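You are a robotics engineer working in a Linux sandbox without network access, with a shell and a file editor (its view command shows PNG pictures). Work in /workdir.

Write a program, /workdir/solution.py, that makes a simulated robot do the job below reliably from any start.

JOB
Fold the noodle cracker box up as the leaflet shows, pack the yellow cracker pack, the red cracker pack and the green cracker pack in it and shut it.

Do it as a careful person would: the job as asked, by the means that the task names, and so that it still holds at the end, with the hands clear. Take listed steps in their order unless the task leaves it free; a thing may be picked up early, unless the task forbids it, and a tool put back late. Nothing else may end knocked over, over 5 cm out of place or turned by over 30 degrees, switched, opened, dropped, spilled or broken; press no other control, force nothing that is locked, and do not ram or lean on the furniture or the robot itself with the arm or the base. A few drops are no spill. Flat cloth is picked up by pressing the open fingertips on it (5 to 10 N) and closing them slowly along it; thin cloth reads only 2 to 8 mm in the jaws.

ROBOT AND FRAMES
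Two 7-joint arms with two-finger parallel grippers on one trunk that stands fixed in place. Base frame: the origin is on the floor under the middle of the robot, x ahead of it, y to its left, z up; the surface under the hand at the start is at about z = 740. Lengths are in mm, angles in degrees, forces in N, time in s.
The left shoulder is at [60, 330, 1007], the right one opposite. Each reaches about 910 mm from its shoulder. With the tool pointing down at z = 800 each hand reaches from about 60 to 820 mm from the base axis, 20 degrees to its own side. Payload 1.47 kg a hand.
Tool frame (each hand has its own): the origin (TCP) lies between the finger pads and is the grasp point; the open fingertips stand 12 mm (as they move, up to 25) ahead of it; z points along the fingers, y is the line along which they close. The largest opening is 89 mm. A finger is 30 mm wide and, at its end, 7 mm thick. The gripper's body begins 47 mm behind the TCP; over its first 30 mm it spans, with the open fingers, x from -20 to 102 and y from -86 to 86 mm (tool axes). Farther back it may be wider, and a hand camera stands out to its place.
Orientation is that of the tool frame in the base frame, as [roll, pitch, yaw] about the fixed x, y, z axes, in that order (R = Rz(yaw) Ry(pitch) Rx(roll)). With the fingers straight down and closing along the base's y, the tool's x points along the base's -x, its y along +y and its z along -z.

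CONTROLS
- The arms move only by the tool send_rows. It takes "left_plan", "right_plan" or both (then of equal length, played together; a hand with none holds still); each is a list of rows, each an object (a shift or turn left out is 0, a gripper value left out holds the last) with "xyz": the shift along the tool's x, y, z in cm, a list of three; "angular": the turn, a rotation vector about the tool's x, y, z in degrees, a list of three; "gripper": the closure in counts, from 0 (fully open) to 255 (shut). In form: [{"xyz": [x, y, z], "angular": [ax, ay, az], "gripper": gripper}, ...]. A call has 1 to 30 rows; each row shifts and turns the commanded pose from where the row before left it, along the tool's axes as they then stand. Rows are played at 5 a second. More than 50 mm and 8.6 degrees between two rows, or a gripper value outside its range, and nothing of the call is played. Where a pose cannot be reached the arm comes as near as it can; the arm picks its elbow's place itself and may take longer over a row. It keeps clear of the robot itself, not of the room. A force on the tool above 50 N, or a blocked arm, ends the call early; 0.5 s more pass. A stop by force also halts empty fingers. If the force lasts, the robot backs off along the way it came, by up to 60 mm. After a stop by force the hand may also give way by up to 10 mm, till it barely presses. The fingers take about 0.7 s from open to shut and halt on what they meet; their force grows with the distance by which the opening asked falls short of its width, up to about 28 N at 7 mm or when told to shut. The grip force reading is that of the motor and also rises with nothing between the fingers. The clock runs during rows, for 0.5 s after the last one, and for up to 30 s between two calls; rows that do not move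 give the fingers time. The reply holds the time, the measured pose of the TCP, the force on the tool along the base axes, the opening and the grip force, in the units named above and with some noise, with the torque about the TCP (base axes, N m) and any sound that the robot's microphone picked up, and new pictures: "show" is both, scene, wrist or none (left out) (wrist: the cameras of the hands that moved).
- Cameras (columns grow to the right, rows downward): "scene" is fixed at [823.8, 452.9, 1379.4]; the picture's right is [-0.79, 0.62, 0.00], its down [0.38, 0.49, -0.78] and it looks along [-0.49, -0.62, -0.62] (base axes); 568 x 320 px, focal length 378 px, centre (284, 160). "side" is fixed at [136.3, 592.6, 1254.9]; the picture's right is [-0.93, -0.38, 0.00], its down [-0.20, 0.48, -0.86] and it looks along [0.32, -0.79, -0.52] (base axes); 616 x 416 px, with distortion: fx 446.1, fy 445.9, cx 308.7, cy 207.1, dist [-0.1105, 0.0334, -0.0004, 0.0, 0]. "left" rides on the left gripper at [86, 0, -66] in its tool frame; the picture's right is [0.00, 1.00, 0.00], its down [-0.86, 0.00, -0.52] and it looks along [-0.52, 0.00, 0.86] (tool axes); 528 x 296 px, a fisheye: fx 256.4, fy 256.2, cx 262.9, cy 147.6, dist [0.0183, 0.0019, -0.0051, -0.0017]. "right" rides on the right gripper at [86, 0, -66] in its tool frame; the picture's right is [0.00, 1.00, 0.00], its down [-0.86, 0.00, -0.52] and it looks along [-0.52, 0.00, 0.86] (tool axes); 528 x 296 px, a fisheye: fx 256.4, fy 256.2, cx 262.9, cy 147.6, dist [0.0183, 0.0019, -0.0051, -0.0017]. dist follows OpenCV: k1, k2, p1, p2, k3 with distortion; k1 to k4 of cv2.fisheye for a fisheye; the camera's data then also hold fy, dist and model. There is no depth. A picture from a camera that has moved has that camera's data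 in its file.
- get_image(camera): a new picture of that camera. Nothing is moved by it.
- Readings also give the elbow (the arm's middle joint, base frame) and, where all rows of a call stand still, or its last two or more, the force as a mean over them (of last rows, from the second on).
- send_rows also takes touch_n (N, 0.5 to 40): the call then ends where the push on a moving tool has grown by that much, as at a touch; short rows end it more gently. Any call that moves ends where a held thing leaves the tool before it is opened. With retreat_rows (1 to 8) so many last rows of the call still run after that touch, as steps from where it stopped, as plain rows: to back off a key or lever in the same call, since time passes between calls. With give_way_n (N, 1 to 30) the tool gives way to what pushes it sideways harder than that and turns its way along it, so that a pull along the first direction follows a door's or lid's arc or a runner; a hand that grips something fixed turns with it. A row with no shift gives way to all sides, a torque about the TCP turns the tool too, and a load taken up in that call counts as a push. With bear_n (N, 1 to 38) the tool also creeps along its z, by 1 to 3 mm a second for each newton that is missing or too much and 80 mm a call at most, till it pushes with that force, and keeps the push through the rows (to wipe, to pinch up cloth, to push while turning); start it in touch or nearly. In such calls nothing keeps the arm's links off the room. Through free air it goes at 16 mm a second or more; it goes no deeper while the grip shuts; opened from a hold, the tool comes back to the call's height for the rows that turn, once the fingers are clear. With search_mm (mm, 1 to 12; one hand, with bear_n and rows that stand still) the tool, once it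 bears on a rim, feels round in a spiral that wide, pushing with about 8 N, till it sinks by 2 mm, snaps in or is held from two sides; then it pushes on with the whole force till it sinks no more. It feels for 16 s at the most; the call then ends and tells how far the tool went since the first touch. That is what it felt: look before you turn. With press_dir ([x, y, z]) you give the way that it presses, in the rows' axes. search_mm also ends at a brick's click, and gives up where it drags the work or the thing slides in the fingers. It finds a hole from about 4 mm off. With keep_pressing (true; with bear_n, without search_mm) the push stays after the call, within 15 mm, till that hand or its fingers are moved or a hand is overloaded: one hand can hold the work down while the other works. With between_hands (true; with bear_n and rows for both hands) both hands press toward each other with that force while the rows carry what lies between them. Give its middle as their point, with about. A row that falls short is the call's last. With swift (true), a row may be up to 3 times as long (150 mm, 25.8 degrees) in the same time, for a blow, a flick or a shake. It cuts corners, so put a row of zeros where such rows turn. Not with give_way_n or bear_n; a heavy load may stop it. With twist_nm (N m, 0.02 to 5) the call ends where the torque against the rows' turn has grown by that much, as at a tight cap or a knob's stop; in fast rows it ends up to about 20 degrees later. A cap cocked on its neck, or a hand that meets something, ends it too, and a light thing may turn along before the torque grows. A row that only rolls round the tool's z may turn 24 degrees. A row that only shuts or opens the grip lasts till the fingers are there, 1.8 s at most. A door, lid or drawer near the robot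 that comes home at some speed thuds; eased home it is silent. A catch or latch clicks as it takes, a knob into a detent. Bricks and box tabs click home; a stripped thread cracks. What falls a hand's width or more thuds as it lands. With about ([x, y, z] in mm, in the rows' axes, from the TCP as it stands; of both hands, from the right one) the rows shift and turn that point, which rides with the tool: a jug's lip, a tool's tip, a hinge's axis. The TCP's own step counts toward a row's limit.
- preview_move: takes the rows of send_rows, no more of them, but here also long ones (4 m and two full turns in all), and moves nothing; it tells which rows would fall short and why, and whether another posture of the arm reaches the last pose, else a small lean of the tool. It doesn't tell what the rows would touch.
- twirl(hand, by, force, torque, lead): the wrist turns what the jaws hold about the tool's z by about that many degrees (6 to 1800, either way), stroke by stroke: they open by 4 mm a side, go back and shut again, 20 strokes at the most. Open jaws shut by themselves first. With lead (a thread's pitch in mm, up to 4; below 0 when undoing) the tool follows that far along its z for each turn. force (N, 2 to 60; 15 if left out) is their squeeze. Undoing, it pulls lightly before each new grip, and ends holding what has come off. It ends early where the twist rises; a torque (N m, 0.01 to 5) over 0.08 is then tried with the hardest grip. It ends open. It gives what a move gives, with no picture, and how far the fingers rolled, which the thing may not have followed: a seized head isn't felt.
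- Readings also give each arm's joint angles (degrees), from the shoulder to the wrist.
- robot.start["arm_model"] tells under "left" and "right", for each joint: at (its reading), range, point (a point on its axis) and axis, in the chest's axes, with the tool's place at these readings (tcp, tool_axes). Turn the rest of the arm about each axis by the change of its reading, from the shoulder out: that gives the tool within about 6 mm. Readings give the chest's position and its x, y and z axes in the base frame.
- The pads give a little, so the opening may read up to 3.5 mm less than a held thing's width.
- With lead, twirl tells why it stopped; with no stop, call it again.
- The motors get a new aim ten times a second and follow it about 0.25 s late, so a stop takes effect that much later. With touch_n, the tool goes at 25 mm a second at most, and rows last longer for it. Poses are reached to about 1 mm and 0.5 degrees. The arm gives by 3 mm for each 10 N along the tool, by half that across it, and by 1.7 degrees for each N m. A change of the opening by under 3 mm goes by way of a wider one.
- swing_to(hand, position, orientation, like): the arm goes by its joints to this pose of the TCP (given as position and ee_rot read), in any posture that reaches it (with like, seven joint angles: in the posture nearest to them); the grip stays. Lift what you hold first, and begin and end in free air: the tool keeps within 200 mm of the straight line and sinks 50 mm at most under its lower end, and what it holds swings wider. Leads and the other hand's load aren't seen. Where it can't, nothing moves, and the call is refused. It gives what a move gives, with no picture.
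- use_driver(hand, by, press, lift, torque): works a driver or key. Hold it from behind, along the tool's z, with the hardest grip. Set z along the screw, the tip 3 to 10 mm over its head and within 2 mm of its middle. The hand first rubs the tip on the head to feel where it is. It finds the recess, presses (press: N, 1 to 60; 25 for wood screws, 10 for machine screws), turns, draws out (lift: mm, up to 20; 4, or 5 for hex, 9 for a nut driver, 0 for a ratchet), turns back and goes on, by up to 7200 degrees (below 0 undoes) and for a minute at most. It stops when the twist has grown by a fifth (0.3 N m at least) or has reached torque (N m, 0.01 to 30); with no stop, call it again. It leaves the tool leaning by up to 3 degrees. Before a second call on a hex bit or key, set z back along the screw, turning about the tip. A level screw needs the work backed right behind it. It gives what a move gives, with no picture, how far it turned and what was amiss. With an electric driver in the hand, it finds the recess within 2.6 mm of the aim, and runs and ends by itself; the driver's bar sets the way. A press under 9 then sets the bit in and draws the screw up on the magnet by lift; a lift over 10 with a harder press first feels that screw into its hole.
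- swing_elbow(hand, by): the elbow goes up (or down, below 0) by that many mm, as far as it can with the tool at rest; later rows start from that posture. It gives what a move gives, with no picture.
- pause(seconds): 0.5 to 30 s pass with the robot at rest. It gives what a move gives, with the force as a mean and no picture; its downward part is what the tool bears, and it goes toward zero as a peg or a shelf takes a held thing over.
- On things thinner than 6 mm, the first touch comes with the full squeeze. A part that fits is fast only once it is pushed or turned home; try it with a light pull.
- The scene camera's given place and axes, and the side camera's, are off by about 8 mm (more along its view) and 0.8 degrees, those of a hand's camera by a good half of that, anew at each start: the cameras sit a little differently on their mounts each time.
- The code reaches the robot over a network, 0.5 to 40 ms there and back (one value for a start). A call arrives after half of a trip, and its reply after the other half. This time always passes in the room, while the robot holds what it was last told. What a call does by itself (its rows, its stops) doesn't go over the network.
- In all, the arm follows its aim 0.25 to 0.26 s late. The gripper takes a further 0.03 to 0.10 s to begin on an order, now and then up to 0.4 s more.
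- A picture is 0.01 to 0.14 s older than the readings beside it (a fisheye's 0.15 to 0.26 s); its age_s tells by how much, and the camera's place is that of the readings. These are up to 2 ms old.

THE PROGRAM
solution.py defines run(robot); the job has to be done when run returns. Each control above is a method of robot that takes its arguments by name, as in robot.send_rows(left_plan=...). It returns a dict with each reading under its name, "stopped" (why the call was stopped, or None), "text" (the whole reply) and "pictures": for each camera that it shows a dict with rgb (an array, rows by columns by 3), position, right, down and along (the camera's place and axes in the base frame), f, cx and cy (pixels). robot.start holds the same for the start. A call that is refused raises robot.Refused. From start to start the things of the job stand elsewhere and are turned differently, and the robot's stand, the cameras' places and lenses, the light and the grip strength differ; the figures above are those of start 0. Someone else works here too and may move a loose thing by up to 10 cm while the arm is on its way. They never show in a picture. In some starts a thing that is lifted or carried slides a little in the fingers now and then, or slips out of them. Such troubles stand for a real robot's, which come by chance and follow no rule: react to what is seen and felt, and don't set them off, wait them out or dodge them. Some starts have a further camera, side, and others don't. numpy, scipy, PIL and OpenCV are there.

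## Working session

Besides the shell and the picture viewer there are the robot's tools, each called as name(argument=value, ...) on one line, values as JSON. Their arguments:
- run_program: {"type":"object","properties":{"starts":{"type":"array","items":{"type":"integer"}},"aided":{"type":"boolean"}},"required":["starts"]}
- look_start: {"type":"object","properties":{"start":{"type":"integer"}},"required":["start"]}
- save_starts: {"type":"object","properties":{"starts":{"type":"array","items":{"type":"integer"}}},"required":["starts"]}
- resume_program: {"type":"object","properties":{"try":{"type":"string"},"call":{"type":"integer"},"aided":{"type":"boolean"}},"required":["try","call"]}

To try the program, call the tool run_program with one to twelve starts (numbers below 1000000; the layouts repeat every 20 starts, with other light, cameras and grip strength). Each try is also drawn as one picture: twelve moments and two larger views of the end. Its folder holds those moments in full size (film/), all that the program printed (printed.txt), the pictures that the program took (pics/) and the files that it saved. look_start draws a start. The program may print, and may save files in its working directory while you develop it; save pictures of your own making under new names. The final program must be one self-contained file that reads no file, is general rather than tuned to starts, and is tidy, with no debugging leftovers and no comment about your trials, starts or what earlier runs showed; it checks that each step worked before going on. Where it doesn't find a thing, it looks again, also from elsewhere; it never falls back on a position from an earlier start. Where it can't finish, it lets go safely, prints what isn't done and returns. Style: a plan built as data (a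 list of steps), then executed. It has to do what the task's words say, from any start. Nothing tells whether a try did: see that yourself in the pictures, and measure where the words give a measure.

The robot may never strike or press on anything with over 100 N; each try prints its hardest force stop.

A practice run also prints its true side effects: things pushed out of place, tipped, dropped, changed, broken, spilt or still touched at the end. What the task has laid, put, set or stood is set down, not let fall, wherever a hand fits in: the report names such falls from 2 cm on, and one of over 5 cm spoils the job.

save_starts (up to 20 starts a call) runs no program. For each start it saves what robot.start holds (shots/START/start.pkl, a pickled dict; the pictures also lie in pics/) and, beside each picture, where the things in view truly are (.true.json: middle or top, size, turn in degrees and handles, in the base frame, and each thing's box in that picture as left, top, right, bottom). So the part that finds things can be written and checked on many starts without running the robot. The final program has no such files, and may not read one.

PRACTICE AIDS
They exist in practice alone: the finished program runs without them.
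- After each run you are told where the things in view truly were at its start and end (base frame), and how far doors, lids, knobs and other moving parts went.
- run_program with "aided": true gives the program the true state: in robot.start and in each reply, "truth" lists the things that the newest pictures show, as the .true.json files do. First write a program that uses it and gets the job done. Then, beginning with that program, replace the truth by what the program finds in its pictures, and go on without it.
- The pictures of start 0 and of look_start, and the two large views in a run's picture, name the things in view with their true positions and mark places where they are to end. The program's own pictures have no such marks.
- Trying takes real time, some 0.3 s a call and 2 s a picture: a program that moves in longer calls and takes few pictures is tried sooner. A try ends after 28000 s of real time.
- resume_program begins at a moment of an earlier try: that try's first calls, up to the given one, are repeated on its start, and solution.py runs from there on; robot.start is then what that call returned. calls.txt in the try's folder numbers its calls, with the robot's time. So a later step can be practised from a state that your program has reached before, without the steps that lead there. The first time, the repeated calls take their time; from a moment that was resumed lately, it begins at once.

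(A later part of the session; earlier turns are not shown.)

```bash
cd /workdir && cat src/c_vision.py; cat dev/wrap.py; cat mk.sh s.sh l.sh; cat dev/sub.py
```

```text
# --------------------------------------------------------------- seeing

class View:
    """A hand camera's picture; mount is the error of the camera's place (shift, turn), if known."""

    def __init__(self, hand, picture, blobs, mount):
        self.hand, self.picture, self.blobs = hand, picture, blobs
        self.rgb = np.asarray(picture['rgb'], np.float32)
        self.green = cv2.GaussianBlur(self.rgb[..., 1], (0, 0), 0.7)
        self.calibrated = mount is not None
        self.set_mount(mount if self.calibrated else np.zeros(6))

    def set_mount(self, mount):
        axes = np.array([self.picture[key] for key in ('right', 'down', 'along')], float).T
        self.eye = np.asarray(self.picture['position'], float) + axes @ mount[:3]
        self.axes = axes @ turn(mount[3:])

    def project(self, points):
        p = self.picture
        local = (points - self.eye) @ self.axes
        radius = np.hypot(local[..., 0], local[..., 1]) + 1e-9
        angle = np.arctan2(radius, local[..., 2])
        bent = angle * (1 + sum(k * angle ** (2 * i + 2) for i, k in enumerate(p['dist'])))
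        scale = np.where(angle < 1.35, bent, 10) / radius
        return local[..., :2] * scale[..., None] * (p['f'], p['fy']) + (p['cx'], p['cy'])

    def shows(self, points):
        """Which points lie in the picture and are not hidden by a hand."""
        pixels = self.project(points)
        height, width = self.green.shape
        seen = np.all((pixels > 5) & (pixels < (width - 6, height - 6)), axis=-1)
        seen &= np.linalg.norm(pixels - (width / 2, height / 2), axis=-1) < 0.51 * width
        rays = points - self.eye
        length = np.linalg.norm(rays, axis=-1)
        for centre, radius in self.blobs:
            along = np.clip(rays @ (centre - self.eye) / length, 0, length)
            nearest = self.eye + rays * (along / length)[..., None]
            seen &= np.linalg.norm(nearest - centre, axis=-1) > radius
        return seen

    @staticmethod
    def read(image, pixels):
        pixels = pixels.astype(np.float32)
        return cv2.remap(image, pixels[..., 0], pixels[..., 1], cv2.INTER_LINEAR,
                         borderMode=cv2.BORDER_REPLICATE)

    def from_above(self, image, middle, reach, cell):
        """The image laid on the level plane through middle, and where it is valid."""
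        steps = np.arange(-reach, reach + cell / 2, cell)
        points = middle + steps[None, :, None] * X + steps[:, None, None] * Y
        return self.read(image, self.project(points)), self.shows(points)

    def find_steps(self, image, pixels, normals, reach):
        """Along each normal, the offset and the contrast of the best step from high to low."""
        offsets = np.arange(-reach - 2, reach + 2.1, 0.5)
        values = self.read(image, pixels[:, None] + normals[:, None] * offsets[None, :, None])
        drop = values[:, :-4] - values[:, 4:]
        offsets = offsets[2:-2]
        peak = (drop[:, 1:-1] >= drop[:, :-2]) & (drop[:, 1:-1] > drop[:, 2:])
        contrast = drop[:, 1:-1] / (values[:, 1:-5] + 10)
        score = np.where(peak, contrast, 0) * np.exp(-0.5 * (offsets[1:-1] / (reach + 1)) ** 2)
        rows, best = np.arange(len(pixels)), score.argmax(axis=1)
        before, at, after = (drop[rows, best + i] for i in range(3))
        fine = 0.25 * (before - after) / np.minimum(before - 2 * at + after, -1e-6)
        found = np.where(peak[rows, best], contrast[rows, best], 0)
        return offsets[best + 1] + np.clip(fine, -0.25, 0.25), found


def solve(residuals, spread, rounds=3):
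    """Robust least squares about zero; spread tells how far each unknown may be off."""
    values = np.zeros(len(spread))
    for _ in range(rounds):
        errors, scale = residuals(values)
        slopes = np.array([(residuals(values + step)[0] - errors) / 0.01
                           for step in np.eye(len(values)) * 0.01]).T
        weights = 0.3 / (1 + (errors / scale) ** 2) ** 2
        normal = slopes.T @ (slopes * weights[:, None]) + np.diag(1 / spread ** 2)
        values = values - np.linalg.solve(normal, slopes.T @ (errors * weights) + values / spread ** 2)
    return values, np.sqrt(np.diag(np.linalg.inv(normal)))


def on_panels(placed, numbers, points):
    axes, offsets = (np.array(column)[numbers] for column in zip(*placed.values()))
    return np.einsum('nij,nj->ni', axes, points) + offsets


def visible_edges(view, frame, folds):
    """The borders at which this view should pass from pale board to something dark.

    Gives each one's panel, its place on that panel, its pixel and the outward normal there.
    """
    placed, eye = place_panels(folds), frame.from_base(view.eye)
    axes = np.array([a for a, _ in placed.values()])[EDGE_PANEL]
    middle = on_panels(placed, EDGE_PANEL, EDGE_POINT)
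    distance = np.linalg.norm(eye - middle, axis=1)
    to_eye = np.einsum('nji,nj->ni', axes, unit(eye - middle))
    across = unit(np.cross(np.cross(Z, EDGE_NORMAL), to_eye))
    slant = np.sum(across * EDGE_NORMAL, axis=1)
    across *= np.sign(slant)[:, None]
    face = Z * np.sign(to_eye[:, 2:])
    local = EDGE_POINT + np.where(EDGE_CUT[:, None], face, across) * CARD / 2
    points = on_panels(placed, EDGE_PANEL, local)
    pixel_size = distance / view.picture['f']
    outward = np.einsum('nij,nj->ni', axes, across) * pixel_size[:, None]
    in_front = 1 - 12 / distance
    beyond = board_depth(placed, eye, points + 3 * outward)
    before = board_depth(placed, eye, points - 2.5 * outward)
    band = -np.sum(across * face, axis=1) * CARD / pixel_size
    usable = np.isinf(beyond) | (EDGE_CUT & (band > 1.3) & (beyond > in_front))
    usable &= np.isfinite(before) & (before > in_front)
    usable &= ~EDGE_CUT | (abs(slant) > 0.2)
    usable &= view.shows(frame.to_base(points))
    pixels = view.project(frame.to_base(points[usable]))
    tangents = np.einsum('nij,nj->ni', axes, np.cross(Z, EDGE_NORMAL))[usable]
    along = unit(view.project(frame.to_base(points[usable] + tangents)) - pixels)
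    normals = along[:, ::-1] * (1, -1)
    out = view.project(frame.to_base((points + outward)[usable])) - pixels
    normals *= np.sign(np.sum(normals * out, axis=1))[:, None]
    return EDGE_PANEL[usable], local[usable], pixels, normals


Fit = namedtuple('Fit', 'frame folds doubt share count')


def fit_box(views, frame, folds, free=(), mounts=None, reaches=(12, 7, 4, 2.5, 2.5)):
    """Fit the box's place, the folds named in free and, if given, the cameras' mounts."""
    folds, free = dict(folds), list(free)
    hands = sorted({view.hand for view in views}) if mounts else []
    spread = np.r_[30, 30, 8, [15] * len(free), [4, 4, 4, 0.5, 0.5, 0.5] * len(hands)]
    known = 3 + len(free)

    def changed(values):
        for view in views if hands else ():
            first = known + 6 * hands.index(view.hand)
            view.set_mount(mounts[view.hand] + values[first:first + 6])
        return (frame.moved(*values[:2], 0, values[2]),
                {**folds, **{name: folds[name] + v for name, v in zip(free, values[3:])}})

    changed(np.zeros(len(spread)))
    for reach in reaches:
        matches, count = [], 0
        for view in views:
            panels, local, pixels, normals = visible_edges(view, frame, folds)
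            if len(panels):
                offsets, contrast = view.find_steps(view.green, pixels, normals, reach)
                good = contrast > 0.12
                targets = pixels + normals * offsets[:, None]
                matches.append((view, panels[good], local[good], targets[good], normals[good]))
                count += len(panels)
        if sum(len(match[1]) for match in matches) < 20:
            return Fit(frame, folds, np.full(known, np.inf), 0, count)

        def residuals(values):
            new_frame, new_folds = changed(values)
            placed = place_panels(new_folds)
            errors = [np.sum((view.project(new_frame.to_base(on_panels(placed, panels, local)))
                              - targets) * normals, axis=1)
                      for view, panels, local, targets, normals in matches]
            return np.concatenate(errors), 0.6 * reach

        values, doubt = solve(residuals, spread)
        share = np.sum(abs(residuals(values)[0]) < 1.2) / count
        frame, folds = changed(values)
        for i, hand in enumerate(hands):
            mounts[hand] = mounts[hand] + values[known + 6 * i:known + 6 * i + 6]
    return Fit(frame, folds, doubt[:known], share, count)


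def slopes_of(image, blur):
    image = cv2.GaussianBlur(image, (0, 0), blur)
    return cv2.Sobel(image, cv2.CV_32F, 1, 0) / 8, cv2.Sobel(image, cv2.CV_32F, 0, 1) / 8


def search_box(view, frame, folds, reach, headings):
    """The likeliest place of the box within reach of frame, by its outline on the table."""
    cell, half = 4, 360
    plane = frame.origin + Z * CARD
    image, valid = view.from_above(np.log(view.green + 10), plane, reach + half, cell)
    gx, gy = slopes_of(image, 1)
    gain = cv2.erode(valid.astype(np.float32), np.ones((5, 5))) / (np.hypot(gx, gy) + 0.08)
    gx, gy = gx * gain, gy * gain
    placed, best = place_panels(folds), (-np.inf, frame)
    for heading in headings:
        turned = frame.moved(0, 0, 0, heading)
        shape = np.zeros((2 * half // cell + 1,) * 2, np.float32)
        for name, (axes, offset) in placed.items():
            rays = turned.to_base(BORDERS[name][0] @ axes.T + offset) - view.eye
            shadow = view.eye + rays * ((plane[2] - view.eye[2]) / np.minimum(rays[:, 2:], -20))
            cv2.fillConvexPoly(shape, np.int32(np.round((shadow - plane + half)[:, :2] / cell)), 1)
        sx, sy = slopes_of(shape, 1.5)
        score = (cv2.matchTemplate(gx, sx, cv2.TM_CCORR) + cv2.matchTemplate(gy, sy, cv2.TM_CCORR))
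        _, top, _, (column, row) = cv2.minMaxLoc(score)
        if top > best[0]:
            best = top, turned.moved(column * cell - reach, row * cell - reach, 0, 0)
    return best[1]


def scan_fold(view, frame, folds, name, angles):
    """The angle of one fold at which the box's borders best lie on steps in the picture."""
    def support(angle):
        panels, _, pixels, normals = visible_edges(view, frame, {**folds, name: angle})
        if not len(panels):
            return 0
        offsets, contrast = view.find_steps(view.green, pixels, normals, 3)
        return np.sum(np.where(contrast > 0.12, 1 - (offsets / 3.5) ** 2, -0.7))

    return max(sorted(angles, key=lambda angle: abs(angle - folds[name])), key=support)


def measure_box(view, frame, folds, loose, unsure):
    """Fit the box near frame, or wherever it has gone, with its loose folds.

    The folds named in unsure may have any angle.
    """
    def fit_from(start):
        fit = fit_box([view], start, folds, loose, None if view.calibrated else {view.hand: np.zeros(6)})
        if not unsure or not fit.share:
            return fit
        found = fit.folds
        for name in unsure:
            angles = range(-60 if 'ear' in name else 0, 125, 4)
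            found[name] = scan_fold(view, fit.frame, found, name, angles)
        return fit_box([view], fit.frame, found, loose, reaches=(5, 3, 2.5))

    fit = fit_from(frame)
    if fit.share < 0.6:
        other = fit_from(search_box(view, frame, folds, 140, range(-42, 43, 6)))
        fit = max(fit, other, key=lambda f: f.share)
    return fit


def tint(view, colour):
    """How strongly each pixel has a pack's colour: above 0 on the pack, below 0 on wood and board."""
    red, green, blue = cv2.split(cv2.GaussianBlur(view.rgb, (0, 0), 0.7))
    excess, neutral = {
        'yellow': (np.minimum(green, np.minimum(3 * green - 1.5 * red, 4 * red - 3.3 * green)) - blue, 0.12),
        'red': (red - 1.5 * np.maximum(green, blue) + 0.5 * blue, 0.14),
        'green': (green - np.maximum(red, 0.8 * blue), 0.01),
    }[colour]
    return np.clip((excess / (red + green + blue + 20) - neutral) * 1000, -70, 200)


def fit_pack(view, colour, frame):
    """Fit a pack that lies flat to its outline; gives its place and the share that fits."""
    image, share = tint(view, colour), 0
    for reach in (7, 4, 2.5, 2.5):
        eye, points, outs = frame.from_base(view.eye), [], []
        for out, half, along, length in ((X, PACK[0] / 2, Y, PACK[1]), (Y, PACK[1] / 2, X, PACK[0])):
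            for sign in (1, -1):
                height = 0 if sign * eye @ out > half else PACK[2]
                for s in np.linspace(-0.42, 0.42, 16):
                    points.append(sign * half * out + s * length * along + height * Z)
                    outs.append(sign * out)
        seen = view.shows(frame.to_base(points))
        if seen.sum() < 22:
            return frame, 0
        points, outs = np.array(points)[seen], np.array(outs)[seen]
        pixels = view.project(frame.to_base(points))
        normals = unit(view.project(frame.to_base(points + np.cross(outs, Z))) - pixels)[:, ::-1] * (1, -1)
        normals *= np.sign(np.sum(normals * (view.project(frame.to_base(points + outs)) - pixels),
                                  axis=1))[:, None]
        offsets, contrast = view.find_steps(image + 170, pixels, normals, reach)
        targets = pixels + normals * np.where(contrast > 0.08, offsets, 50)[:, None]

        def residuals(values):
            moved = frame.moved(*values[:2], 0, values[2]).to_base(points + outs * values[3])
            return np.sum((view.project(moved) - targets) * normals, axis=1), 0.7 * reach

        values, _ = solve(residuals, vec(20, 20, 10, 1))
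        share = np.mean(abs(residuals(values)[0]) < 1.8)
        frame = frame.moved(*values[:2], 0, values[2])
    return frame, share


def find_pack(view, colour, middle, reach):
    """The place of a pack that lies within reach of middle, or None."""
    cell, half = 3, 78
    image, valid = view.from_above(tint(view, colour), middle + Z * PACK[2] * 0.6, reach + half, cell)
    image = np.clip(cv2.dilate(image, np.ones((2, 2))), 0, 50) / 50 * valid.astype(np.float32)
    steps, headings, scores = np.arange(-half, half + 1, cell), range(0, 180, 6), []
    for heading in headings:
        along = abs(steps[None] * cos(heading) + steps[:, None] * sin(heading))
        across = abs(steps[:, None] * cos(heading) - steps[None] * sin(heading))
        outside = np.maximum(along - PACK[0] / 2, across - PACK[1] / 2)
        tray = (outside < 0) & (np.hypot(along - 36, across) > 20)
        ring = (outside > 5) & (outside < 14)
        shape = np.float32(tray / tray.sum() - ring / ring.sum())
        scores.append(cv2.matchTemplate(image, shape, cv2.TM_CCORR))
    score, best = np.max(scores, axis=0), np.argmax(scores, axis=0)
    for _ in range(4):
        _, top, _, (column, row) = cv2.minMaxLoc(score)
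        if top < 0.25:
            break
        place = middle + (column * cell - reach, row * cell - reach, 0)
        frame, share = fit_pack(view, colour, Frame(*place, headings[best[row, column]]))
        if share > 0.75:
            return frame
        cv2.circle(score, (column, row), 15, 0, -1)
    return None


# ======================= development wrapper =======================
import pickle, sys, traceback, time
np.set_printoptions(suppress=True, precision=1, linewidth=250)
_LOG = open('log.txt', 'a')
def say(*a): _LOG.write(' '.join(map(str, a)) + '\n'); _LOG.flush()
_TN = {'right side':'near side','left side':'far side','right front ear':'near front ear','left front ear':'far front ear','front wall':'front wall','wall top':'wall top','inner wall':'inner wall','right back ear':'near back ear','left back ear':'far back ear','back wall':'back wall','lid':'lid','right lid wing':'near wing','left lid wing':'far wing','lid flap':'flap'}
_SH = dict(zip(_TN.values(), 'NS FS NFE FFE FW WT IW NBE FBE BW LID NW FWG FL'.split()))
class _D: n = 0; clock = 0; folds = {}; fresh = set(); frame = None; packs = {}; tilt = 0; views = []; job = None; states = {}; hist = []
def _take(rep):
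    _D.clock = rep.get('clock', _D.clock); _D.fresh = set()
    for t in rep.get('truth') or []:
        n = t['name'].replace('noodle cracker box ', '')
        if n in _TN and 'now' in t: _D.folds[_TN[n]] = t['now']; _D.fresh.add(_TN[n])
        if t['name'] == 'noodle cracker box': _D.frame = Frame(*t['centre'][:2], 740, t['yaw'] % 360 - 180); _D.tilt = t['tilt']
        if t['name'].endswith('cracker pack'): _D.packs[t['name'].split()[0]] = (Frame(*t['centre'][:2], t['centre'][2] - 10, t['yaw']), t['tilt'])
def _where():
    f = [s for s in traceback.extract_stack() if s.name not in ('move','go','reach','call','rise','grip','travel','pause','_where','send','<lambda>','both','view','_view','_find_box')]
    return f"{f[-1].name[:11]}:{f[-1].lineno}"
def _truth(a):
    if not _D.frame: return ''
    return f" box{a.frame.from_base(_D.frame.origin)[:2]}{wrap(_D.frame.heading - a.frame.heading):.0f}" + (f"/{_D.tilt}" if _D.tilt else '') + ' ' + ' '.join(f"{_SH[k]}{'=' if k in _D.fresh else '?'}{_D.folds[k]:.0f}" for k in _SH if abs(_D.folds.get(k, 0)) > 0.6 and not (_D.job.locked and k in LOCKED_FRONT and k != 'wall top'))
_call = Arms.call
def call(self, control, **kw):
    _call(self, control, **kw); _D.n += 1; r = self.reply; _take(r)
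    hs = [h for h in HANDS if h + '_plan' in kw or kw.get('hand') == h] or HANDS
    line = f"{_D.n:3d} {_D.clock:4.0f} {_where():16s}" + ''.join(f" {h[0].upper()}{self.actual(h).tip} F{self.force(h)} w{self.width(h):.0f}" for h in hs) + _truth(self)
    for h in hs:
        q = np.array(r[h + '_joint angles']); m = np.minimum(q - [-175,-116,-175,-3,-175,-95,-175], [175,118,175,181,175,178,175] - q)
        if m.min() < 4: line += f' {h[0]}j{m.argmin() + 1}={q[m.argmin()]}'
    for k in r:
        if 'out of reach' in k: line += ' REACH ' + k[:5] + str(r[k])[:90]
    if r.get('stopped'): line += ' STOP' + r['stopped'][10:70]
    if r.get('heard'): line += ' HEARD ' + r['heard']
    say(line)
Arms.call = call
_view0 = Arms.view
class _R:
    def __init__(s, r): s.r = r; s.start = r.start; s.Refused = r.Refused
    def __getattr__(s, k): return getattr(s.r, k)
    def get_image(s, **kw):
        rep = s.r.get_image(**kw); _D.n += 1; _take(rep); return rep
def _view(self, hand, mount):
    v = _view0(self, hand, mount); j = _D.job
    p = dict(v.picture); p['rgb'] = cv2.imencode('.png', np.asarray(p['rgb']))[1]
    T = lambda f: f and (*f.origin, f.heading)
    _D.views.append(dict(n=_D.n, where=_where(), hand=hand, picture=p, blobs=v.blobs, mount=mount, frame=T(self.frame), folds=dict(j.folds), loose=sorted(j.loose), tframe=T(_D.frame), tfolds=dict(_D.folds), fresh=set(_D.fresh), tpacks={c: (T(f), t) for c, (f, t) in _D.packs.items()}, packs={c: T(f) for c, f in j.packs.items()}))
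    return v
Arms.view = _view
_measure = measure_box
def measure_box(view, frame, folds, loose, unsure):
    t0 = time.time(); fit = _measure(view, frame, folds, loose, unsure); _D.views[-1]['unsure'] = unsure
    try: return _judge(view, frame, fit, loose, unsure, t0)
    except Exception: say('!! wrapper', traceback.format_exc()); return fit
def _judge(view, frame, fit, loose, unsure, t0):
    line = f"  V{len(_D.views) - 1} {view.hand[0]} share {fit.share:.2f} n{fit.count} {time.time() - t0:.1f}s doubt{fit.doubt[:3]}"
    bad = False
    if _D.frame:
        e = _D.frame.from_base(fit.frame.origin)[:2]; a = wrap(fit.frame.heading - _D.frame.heading); line += f" err{e}{a:.1f}"
        bad = np.abs(e).max() > (4 if view.calibrated else 14) or abs(a) > 2.5 or fit.share <= 0.5
    for name, d in zip(loose, fit.doubt[3:]):
        if d < 4 or name in unsure:
            t = _D.folds.get(name) if name in _D.fresh else None
            off = t is not None and abs(t - fit.folds[name]) > 7; bad |= off
            line += f" {_SH[name]}{'*' * (name in unsure)}{fit.folds[name]:.0f}" + (f"({t:.0f})" if t is not None else '') + '!' * bool(off)
    say(line + ' BAD' * bool(bad))
    if bad and CRUTCH:
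        return Fit(Frame(*_D.frame.origin[:2], frame.origin[2], _D.frame.heading), {**fit.folds, **{k: _D.folds[k] for k in _D.fresh}}, np.zeros(len(fit.doubt)), 1, 100)
    return fit
_fit_pack = fit_pack; _depth = [0]
_find_pack = find_pack
def _pack_line(tag, colour, f, extra=''):
    t = _D.packs.get(colour)
    say(f"  V{len(_D.views) - 1} {tag} {colour} " + ('none' if not f else f"at{_D.job.arms.frame.from_base(f.origin)}" + (f" err{t[0].from_base(f.origin)}{wrap(f.heading - t[0].heading, 180):.1f} tilt{t[1]}" if t else '')) + extra)
def find_pack(view, colour, middle, reach):
    _depth[0] += 1; f = _find_pack(view, colour, middle, reach); _depth[0] -= 1
    if not f or reach > 200: _pack_line('find', colour, f)
    return f
def fit_pack(view, colour, frame):
    f, s = _fit_pack(view, colour, frame)
    if not _depth[0]: _pack_line('fit', colour, f, f' share {s:.2f}')
    return f, s
def _state(j):
    T = lambda f: f and (*f.origin, f.heading)
    return dict(mounts=j.mounts, folds=dict(j.folds), loose=set(j.loose), station=T(j.station), holding=j.holding and tuple(j.holding) if isinstance(j.holding, tuple) else j.holding, locked=j.locked, headroom=j.headroom, packs={c: T(f) for c, f in j.packs.items()}, frame=T(j.arms.frame), aim={h: tuple(p) for h, p in j.arms.aim.items()}, pos=j.arms.reply['left_position'], q=j.arms.reply['right_joint angles'], n=_D.n, tfolds=dict(_D.folds))
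def _restore(j, s):
    F = lambda t: t and Frame(*t)
    j.mounts, j.folds, j.loose, j.station, j.locked, j.headroom = s['mounts'], s['folds'], s['loose'], F(s['station']), s['locked'], s['headroom']
    j.holding = Hold(*s['holding']) if isinstance(s['holding'], tuple) else s['holding']
    j.packs = {c: F(t) for c, t in s['packs'].items()}; j.arms.frame = F(s['frame']); j.arms.aim = {h: Pose(*p) for h, p in s['aim'].items()}; _D.n = s['n']; _D.folds.update(s['tfolds'])
def _save(): pickle.dump(dict(views=_D.views, states=_D.states), open('log.pkl', 'wb'))
_init = Job.__init__
def _job_init(self, robot):
    _init(self, _R(robot)); _D.job = self; _take(robot.start)
    if robot.start['clock'] > 1:
        import glob
        best = min(((np.abs(np.subtract(s['pos'], robot.start['left_position'])).sum() + np.abs(np.subtract(s['q'], robot.start['right_joint angles'])).sum(), k, i, s)
                    for i, f in enumerate(sorted(glob.glob(f'/workdir/runs/{RESUME}*/log.pkl'))) for k, s in pickle.load(open(f, 'rb'))['states'].items() if abs(s['clock'] - robot.start['clock']) < 8), key=lambda t: t[:3])
        _restore(self, best[3]); _take(robot.start); say('resumed at step', best[1], 'mismatch', best[0])
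        PLAN[:] = [s for s in PLAN if _ALL.index(s) >= best[1]]
Job.__init__ = _job_init
_ALL = list(PLAN); PLAN[:] = PLAN[:LAST + 1]
_attempt = attempt
def attempt(job, goal, *rest):
    k = [s[0] for s in _ALL].index(goal); _D.states[k] = dict(_state(job), clock=_D.clock); _save()
    say(f"## {k} {goal} call {_D.n} t {_D.clock:.0f} frame {job.arms.frame.origin} {job.arms.frame.heading:.1f}" + _truth(job.arms))
    return _attempt(job, goal, *rest)
_print = print
def print(*a): say('!!', *a)
_run = run
def run(robot):
    try: _run(robot)
    except Exception: say('!! CRASH', traceback.format_exc())
    try:
        j = _D.job; _D.states[LAST + 1] = dict(_state(j), clock=_D.clock); _save()
        say('## end', f'{_D.clock:.0f}', _truth(j.arms), {c: (j.arms.frame.from_base(f.origin), t) for c, (f, t) in _D.packs.items()}, 'mounts', j.mounts)
    except Exception: say('!! CRASH', traceback.format_exc())
#!/bin/bash
# ./mk.sh            final build;   ./mk.sh dev CRUTCH LAST ATTEMPTS [RESUME]
cd /workdir; python3 - "$@" <<'P'
import sys,glob
s='\n'.join(open(f).read().rstrip('\n')+'\n' for f in sorted(glob.glob('src/*.py')))
a=sys.argv[1:]
if a: s+=f"\nCRUTCH, LAST, ATTEMPTS, RESUME = {a[1]}, {a[2]}, {a[3]}, '{a[4] if len(a)>4 else ''}'\n"+open('dev/wrap.py').read()
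open('solution.py','w').write(s); compile(s,'solution.py','exec'); print(len(s.splitlines()),'lines')
P
#!/bin/bash
# ./s.sh RUN : troubles, stops and bad fits of each start
for d in runs/$1_start*; do echo "=== $d: $(grep '^## [0-9]' $d/log.txt | tail -1 | cut -c1-70)"; grep -E '^!!|STOP|REACH|BAD|Error' $d/log.txt | sed -E 's/ (NS|FS|NFE|FFE|NBE|FBE)[=?]-?[0-9]+//g; s/  +/ /g' | cut -c1-${2:-190}; done
#!/bin/bash
# ./l.sh RUN_startS STEP [DROP-regex] : log of one step
awk -v k="$2" '/^## /{on=($2==k)} on' runs/$1/log.txt | sed -E "s/ (${3:-ZZZ})[=?]-?[0-9]+//g; s/  +/ /g; s/\[ /[/g" | cut -c1-170
H='/workdir/src/e_hinge.py'; J='/workdir/src/f_job.py'; A='/workdir/src/d_arms.py'; C='/workdir/src/c_vision.py'; P='/workdir/src/g_plan.py'; M='/workdir/src/b_model.py'; W='/workdir/dev/wrap.py'
def sub(p,a,b):
    s=open(p).read(); assert s.count(a)>=1,(p,a); open(p,'w').write(s.replace(a,b))
def body(p,name,new):
    import re
    s=open(p).read(); m=re.search(r'^( *)def '+name+r'\(.*?(?=^\1(?:def |# ----|@)|^(?:def|class|# ---)|\Z)',s,re.S|re.M); assert m,name
    old=m.group(0); tail=old[len(old.rstrip('\n')):]
    open(p,'w').write(s.replace(old,new.strip('\n')+tail if new else ''))
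```

```bash
cd /workdir; cat dev/dry.py
```

```text
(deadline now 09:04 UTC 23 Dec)
flap 172+4s -> rest 100; wing 159+3s -> 93. reverse bending >14deg loses set. 033 call 340 = wings 93/97 + flap 100, flat. Pushing the lid corner with virgin BW folds LID only (BW 16). -> raise BW by pinching the near wing.
wing pinch raise works (e21; BW rest 36). box shoots away if unbraced at phi=65 -> L must press on front wall's top corner all the way. 036 call 360 = BW creased, R behind lid, L pinching
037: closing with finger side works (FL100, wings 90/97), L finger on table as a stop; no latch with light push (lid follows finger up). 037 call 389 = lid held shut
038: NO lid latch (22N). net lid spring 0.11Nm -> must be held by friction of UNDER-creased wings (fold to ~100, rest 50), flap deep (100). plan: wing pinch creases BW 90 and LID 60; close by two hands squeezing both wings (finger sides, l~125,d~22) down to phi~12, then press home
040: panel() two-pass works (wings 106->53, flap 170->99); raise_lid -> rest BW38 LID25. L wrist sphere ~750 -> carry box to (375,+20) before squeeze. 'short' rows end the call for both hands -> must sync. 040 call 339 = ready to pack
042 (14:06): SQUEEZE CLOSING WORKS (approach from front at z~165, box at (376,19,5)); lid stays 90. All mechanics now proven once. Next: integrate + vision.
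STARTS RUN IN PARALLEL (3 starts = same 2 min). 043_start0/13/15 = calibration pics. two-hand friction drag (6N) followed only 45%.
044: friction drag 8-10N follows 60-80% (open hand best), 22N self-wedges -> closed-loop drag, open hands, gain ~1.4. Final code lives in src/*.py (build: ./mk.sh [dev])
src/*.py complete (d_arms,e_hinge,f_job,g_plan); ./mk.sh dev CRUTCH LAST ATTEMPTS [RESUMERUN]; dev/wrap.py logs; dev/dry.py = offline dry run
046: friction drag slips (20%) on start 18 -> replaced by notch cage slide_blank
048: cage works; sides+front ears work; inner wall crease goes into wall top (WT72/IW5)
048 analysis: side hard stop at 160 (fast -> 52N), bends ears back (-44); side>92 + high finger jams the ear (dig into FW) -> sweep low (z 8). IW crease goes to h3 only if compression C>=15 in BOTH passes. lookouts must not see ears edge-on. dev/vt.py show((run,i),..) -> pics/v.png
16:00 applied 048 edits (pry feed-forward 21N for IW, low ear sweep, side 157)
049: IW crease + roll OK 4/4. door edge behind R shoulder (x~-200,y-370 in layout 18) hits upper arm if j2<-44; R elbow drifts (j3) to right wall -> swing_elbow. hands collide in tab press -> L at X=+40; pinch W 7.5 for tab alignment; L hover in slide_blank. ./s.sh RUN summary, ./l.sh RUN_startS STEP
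import sys,glob,pickle,json,os,traceback
os.chdir('/tmp')
B={}; exec(open('/workdir/dev/base.py').read(),B)
exec('\n'.join(open(f).read() for f in sorted(glob.glob('/workdir/src/*.py'))))
np.set_printoptions(suppress=True,precision=0,linewidth=200)
S=int(sys.argv[1]); st=pickle.load(open(f'/workdir/shots/{S}/start.pkl','rb'))
T={}
for f in glob.glob(f'/workdir/shots/{S}/pics/*.true.json'):
    d=json.load(open(f)); d=d if isinstance(d,list) else d.get('things',d)
    for t in d: T[t['name']]=t
class Fake:
    class Refused(Exception): pass
    def __init__(s):
        s.start=st; s.p={h:vec(*st[h+'_position']) for h in HANDS}; s.R={h:B['Rrpy'](st[h+'_ee_rot']) for h in HANDS}; s.w={h:88.6 for h in HANDS}; s.t=0; s.press=set(); s.n=0; s.pics=0
        s.kin={h:B['Kin'](st['arm_model'][h],vec(*st['chest position'])) for h in HANDS}; s.said=set(); s.goal=''; s.rr={}
    def rep(s):
        s.n+=1; r={'stopped':None,'clock':s.t,'heard':'click'}
        for h in HANDS:
            r.update({h+'_position':list(s.p[h]),h+'_ee_rot':B['rpy'](s.R[h]),h+'_grip_width':s.w[h],h+'_wrist_force':[0,0,10]})
            if h in s.press: r[h+'_still pressing with']=24
        return r
    def chk(s,h):
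        q,e=s.kin[h].ik(s.p[h],s.R[h]); rng=s.kin[h].rng; m=np.minimum(q-rng[:,0],rng[:,1]-q); key=(s.goal,h)
        r=np.linalg.norm(s.kin[h].fk(q)[2][5]-s.kin[h].pt[0]); s.rr.setdefault(h,[]).append(r)
        if (e>1 or m.min()<4) and key not in s.said: s.said.add(key); print('   IK',s.goal,h,s.p[h],'err',round(e,1),q)
        w={k:s.p[k]-s.R[k][:,2]*200 for k in HANDS}; d=np.linalg.norm(w['left']-w['right'])
        if d<138 and (s.goal,'d') not in s.said: s.said.add((s.goal,'d')); print('   close',s.goal,round(d))
    def send_rows(s,left_plan=None,right_plan=None,**kw):
        for h,pl in (('left',left_plan),('right',right_plan)):
            if pl is None: continue
            assert 1<=len(pl)<=30; s.press.discard(h); json.dumps(pl)
            for i,r in enumerate(pl):
                x=vec(*r.get('xyz',(0,0,0)))*10; a=vec(*r.get('angular',(0,0,0))); assert np.linalg.norm(x)<=50 and np.linalg.norm(a)<=8.6,(x,a)
                s.p[h]=s.p[h]+s.R[h]@x; s.R[h]=s.R[h]@turn(a)
                if 'gripper' in r: s.w[h]=52 if r['gripper']==128 else 88.7-0.348*r['gripper']
                if i%4==3 or i==len(pl)-1: s.chk(h)
            if kw.get('keep_pressing'): s.press.add(h)
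        s.t+=0.5+0.2*len(left_plan or right_plan); return s.rep()
    def swing_to(s,hand,position,orientation,like): s.p[hand]=vec(*position); s.R[hand]=B['Rrpy'](orientation); return s.rep()
    def pause(s,seconds): s.t+=seconds; return s.rep()
    def get_image(s,camera): s.pics+=1; return {'pictures':{camera:st['pictures'][camera]}}
R=Fake(); J=[]
def check(c,m):
    if not c: print('      (check)',m)
b=T['noodle cracker box']
search_box=lambda v,f,*a:Frame(*b['centre'][:2],740,b['yaw']%360-180)
fit_box=lambda v,f,folds,*a:Fit(f,folds,np.zeros(9),1,200)
def measure_box(v,f,folds,loose,unsure):
    folds=dict(folds)
    if 'pry' in J: J.remove('pry')
    return Fit(f,folds,np.zeros(3+len(loose)),1,200)
_pry=Hinge.pry
def pry(s): _pry(s); J.append('pry')
Hinge.pry=pry; Hinge.push=lambda s:15
def find_pack(v,c,m,r):
    t=T.get(c+' cracker pack'); return job.packs.get(c) or Frame(*t['centre'][:2],740,t['yaw'])
fit_pack=lambda v,c,f:(f,1)
job=Job(R)
for goal,act,*a in PLAN:
    R.goal=goal[:28]; t=R.t; act(job,*a)
    x={h:(round(min(v)),round(max(v))) for h,v in R.rr.items() if min(v)<160 or max(v)>630}; R.rr={}
    if x: print(f'{R.t-t:5.0f}s',goal,x)
print(S,'time',round(R.t),'calls',R.n,'pics',R.pics)
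```

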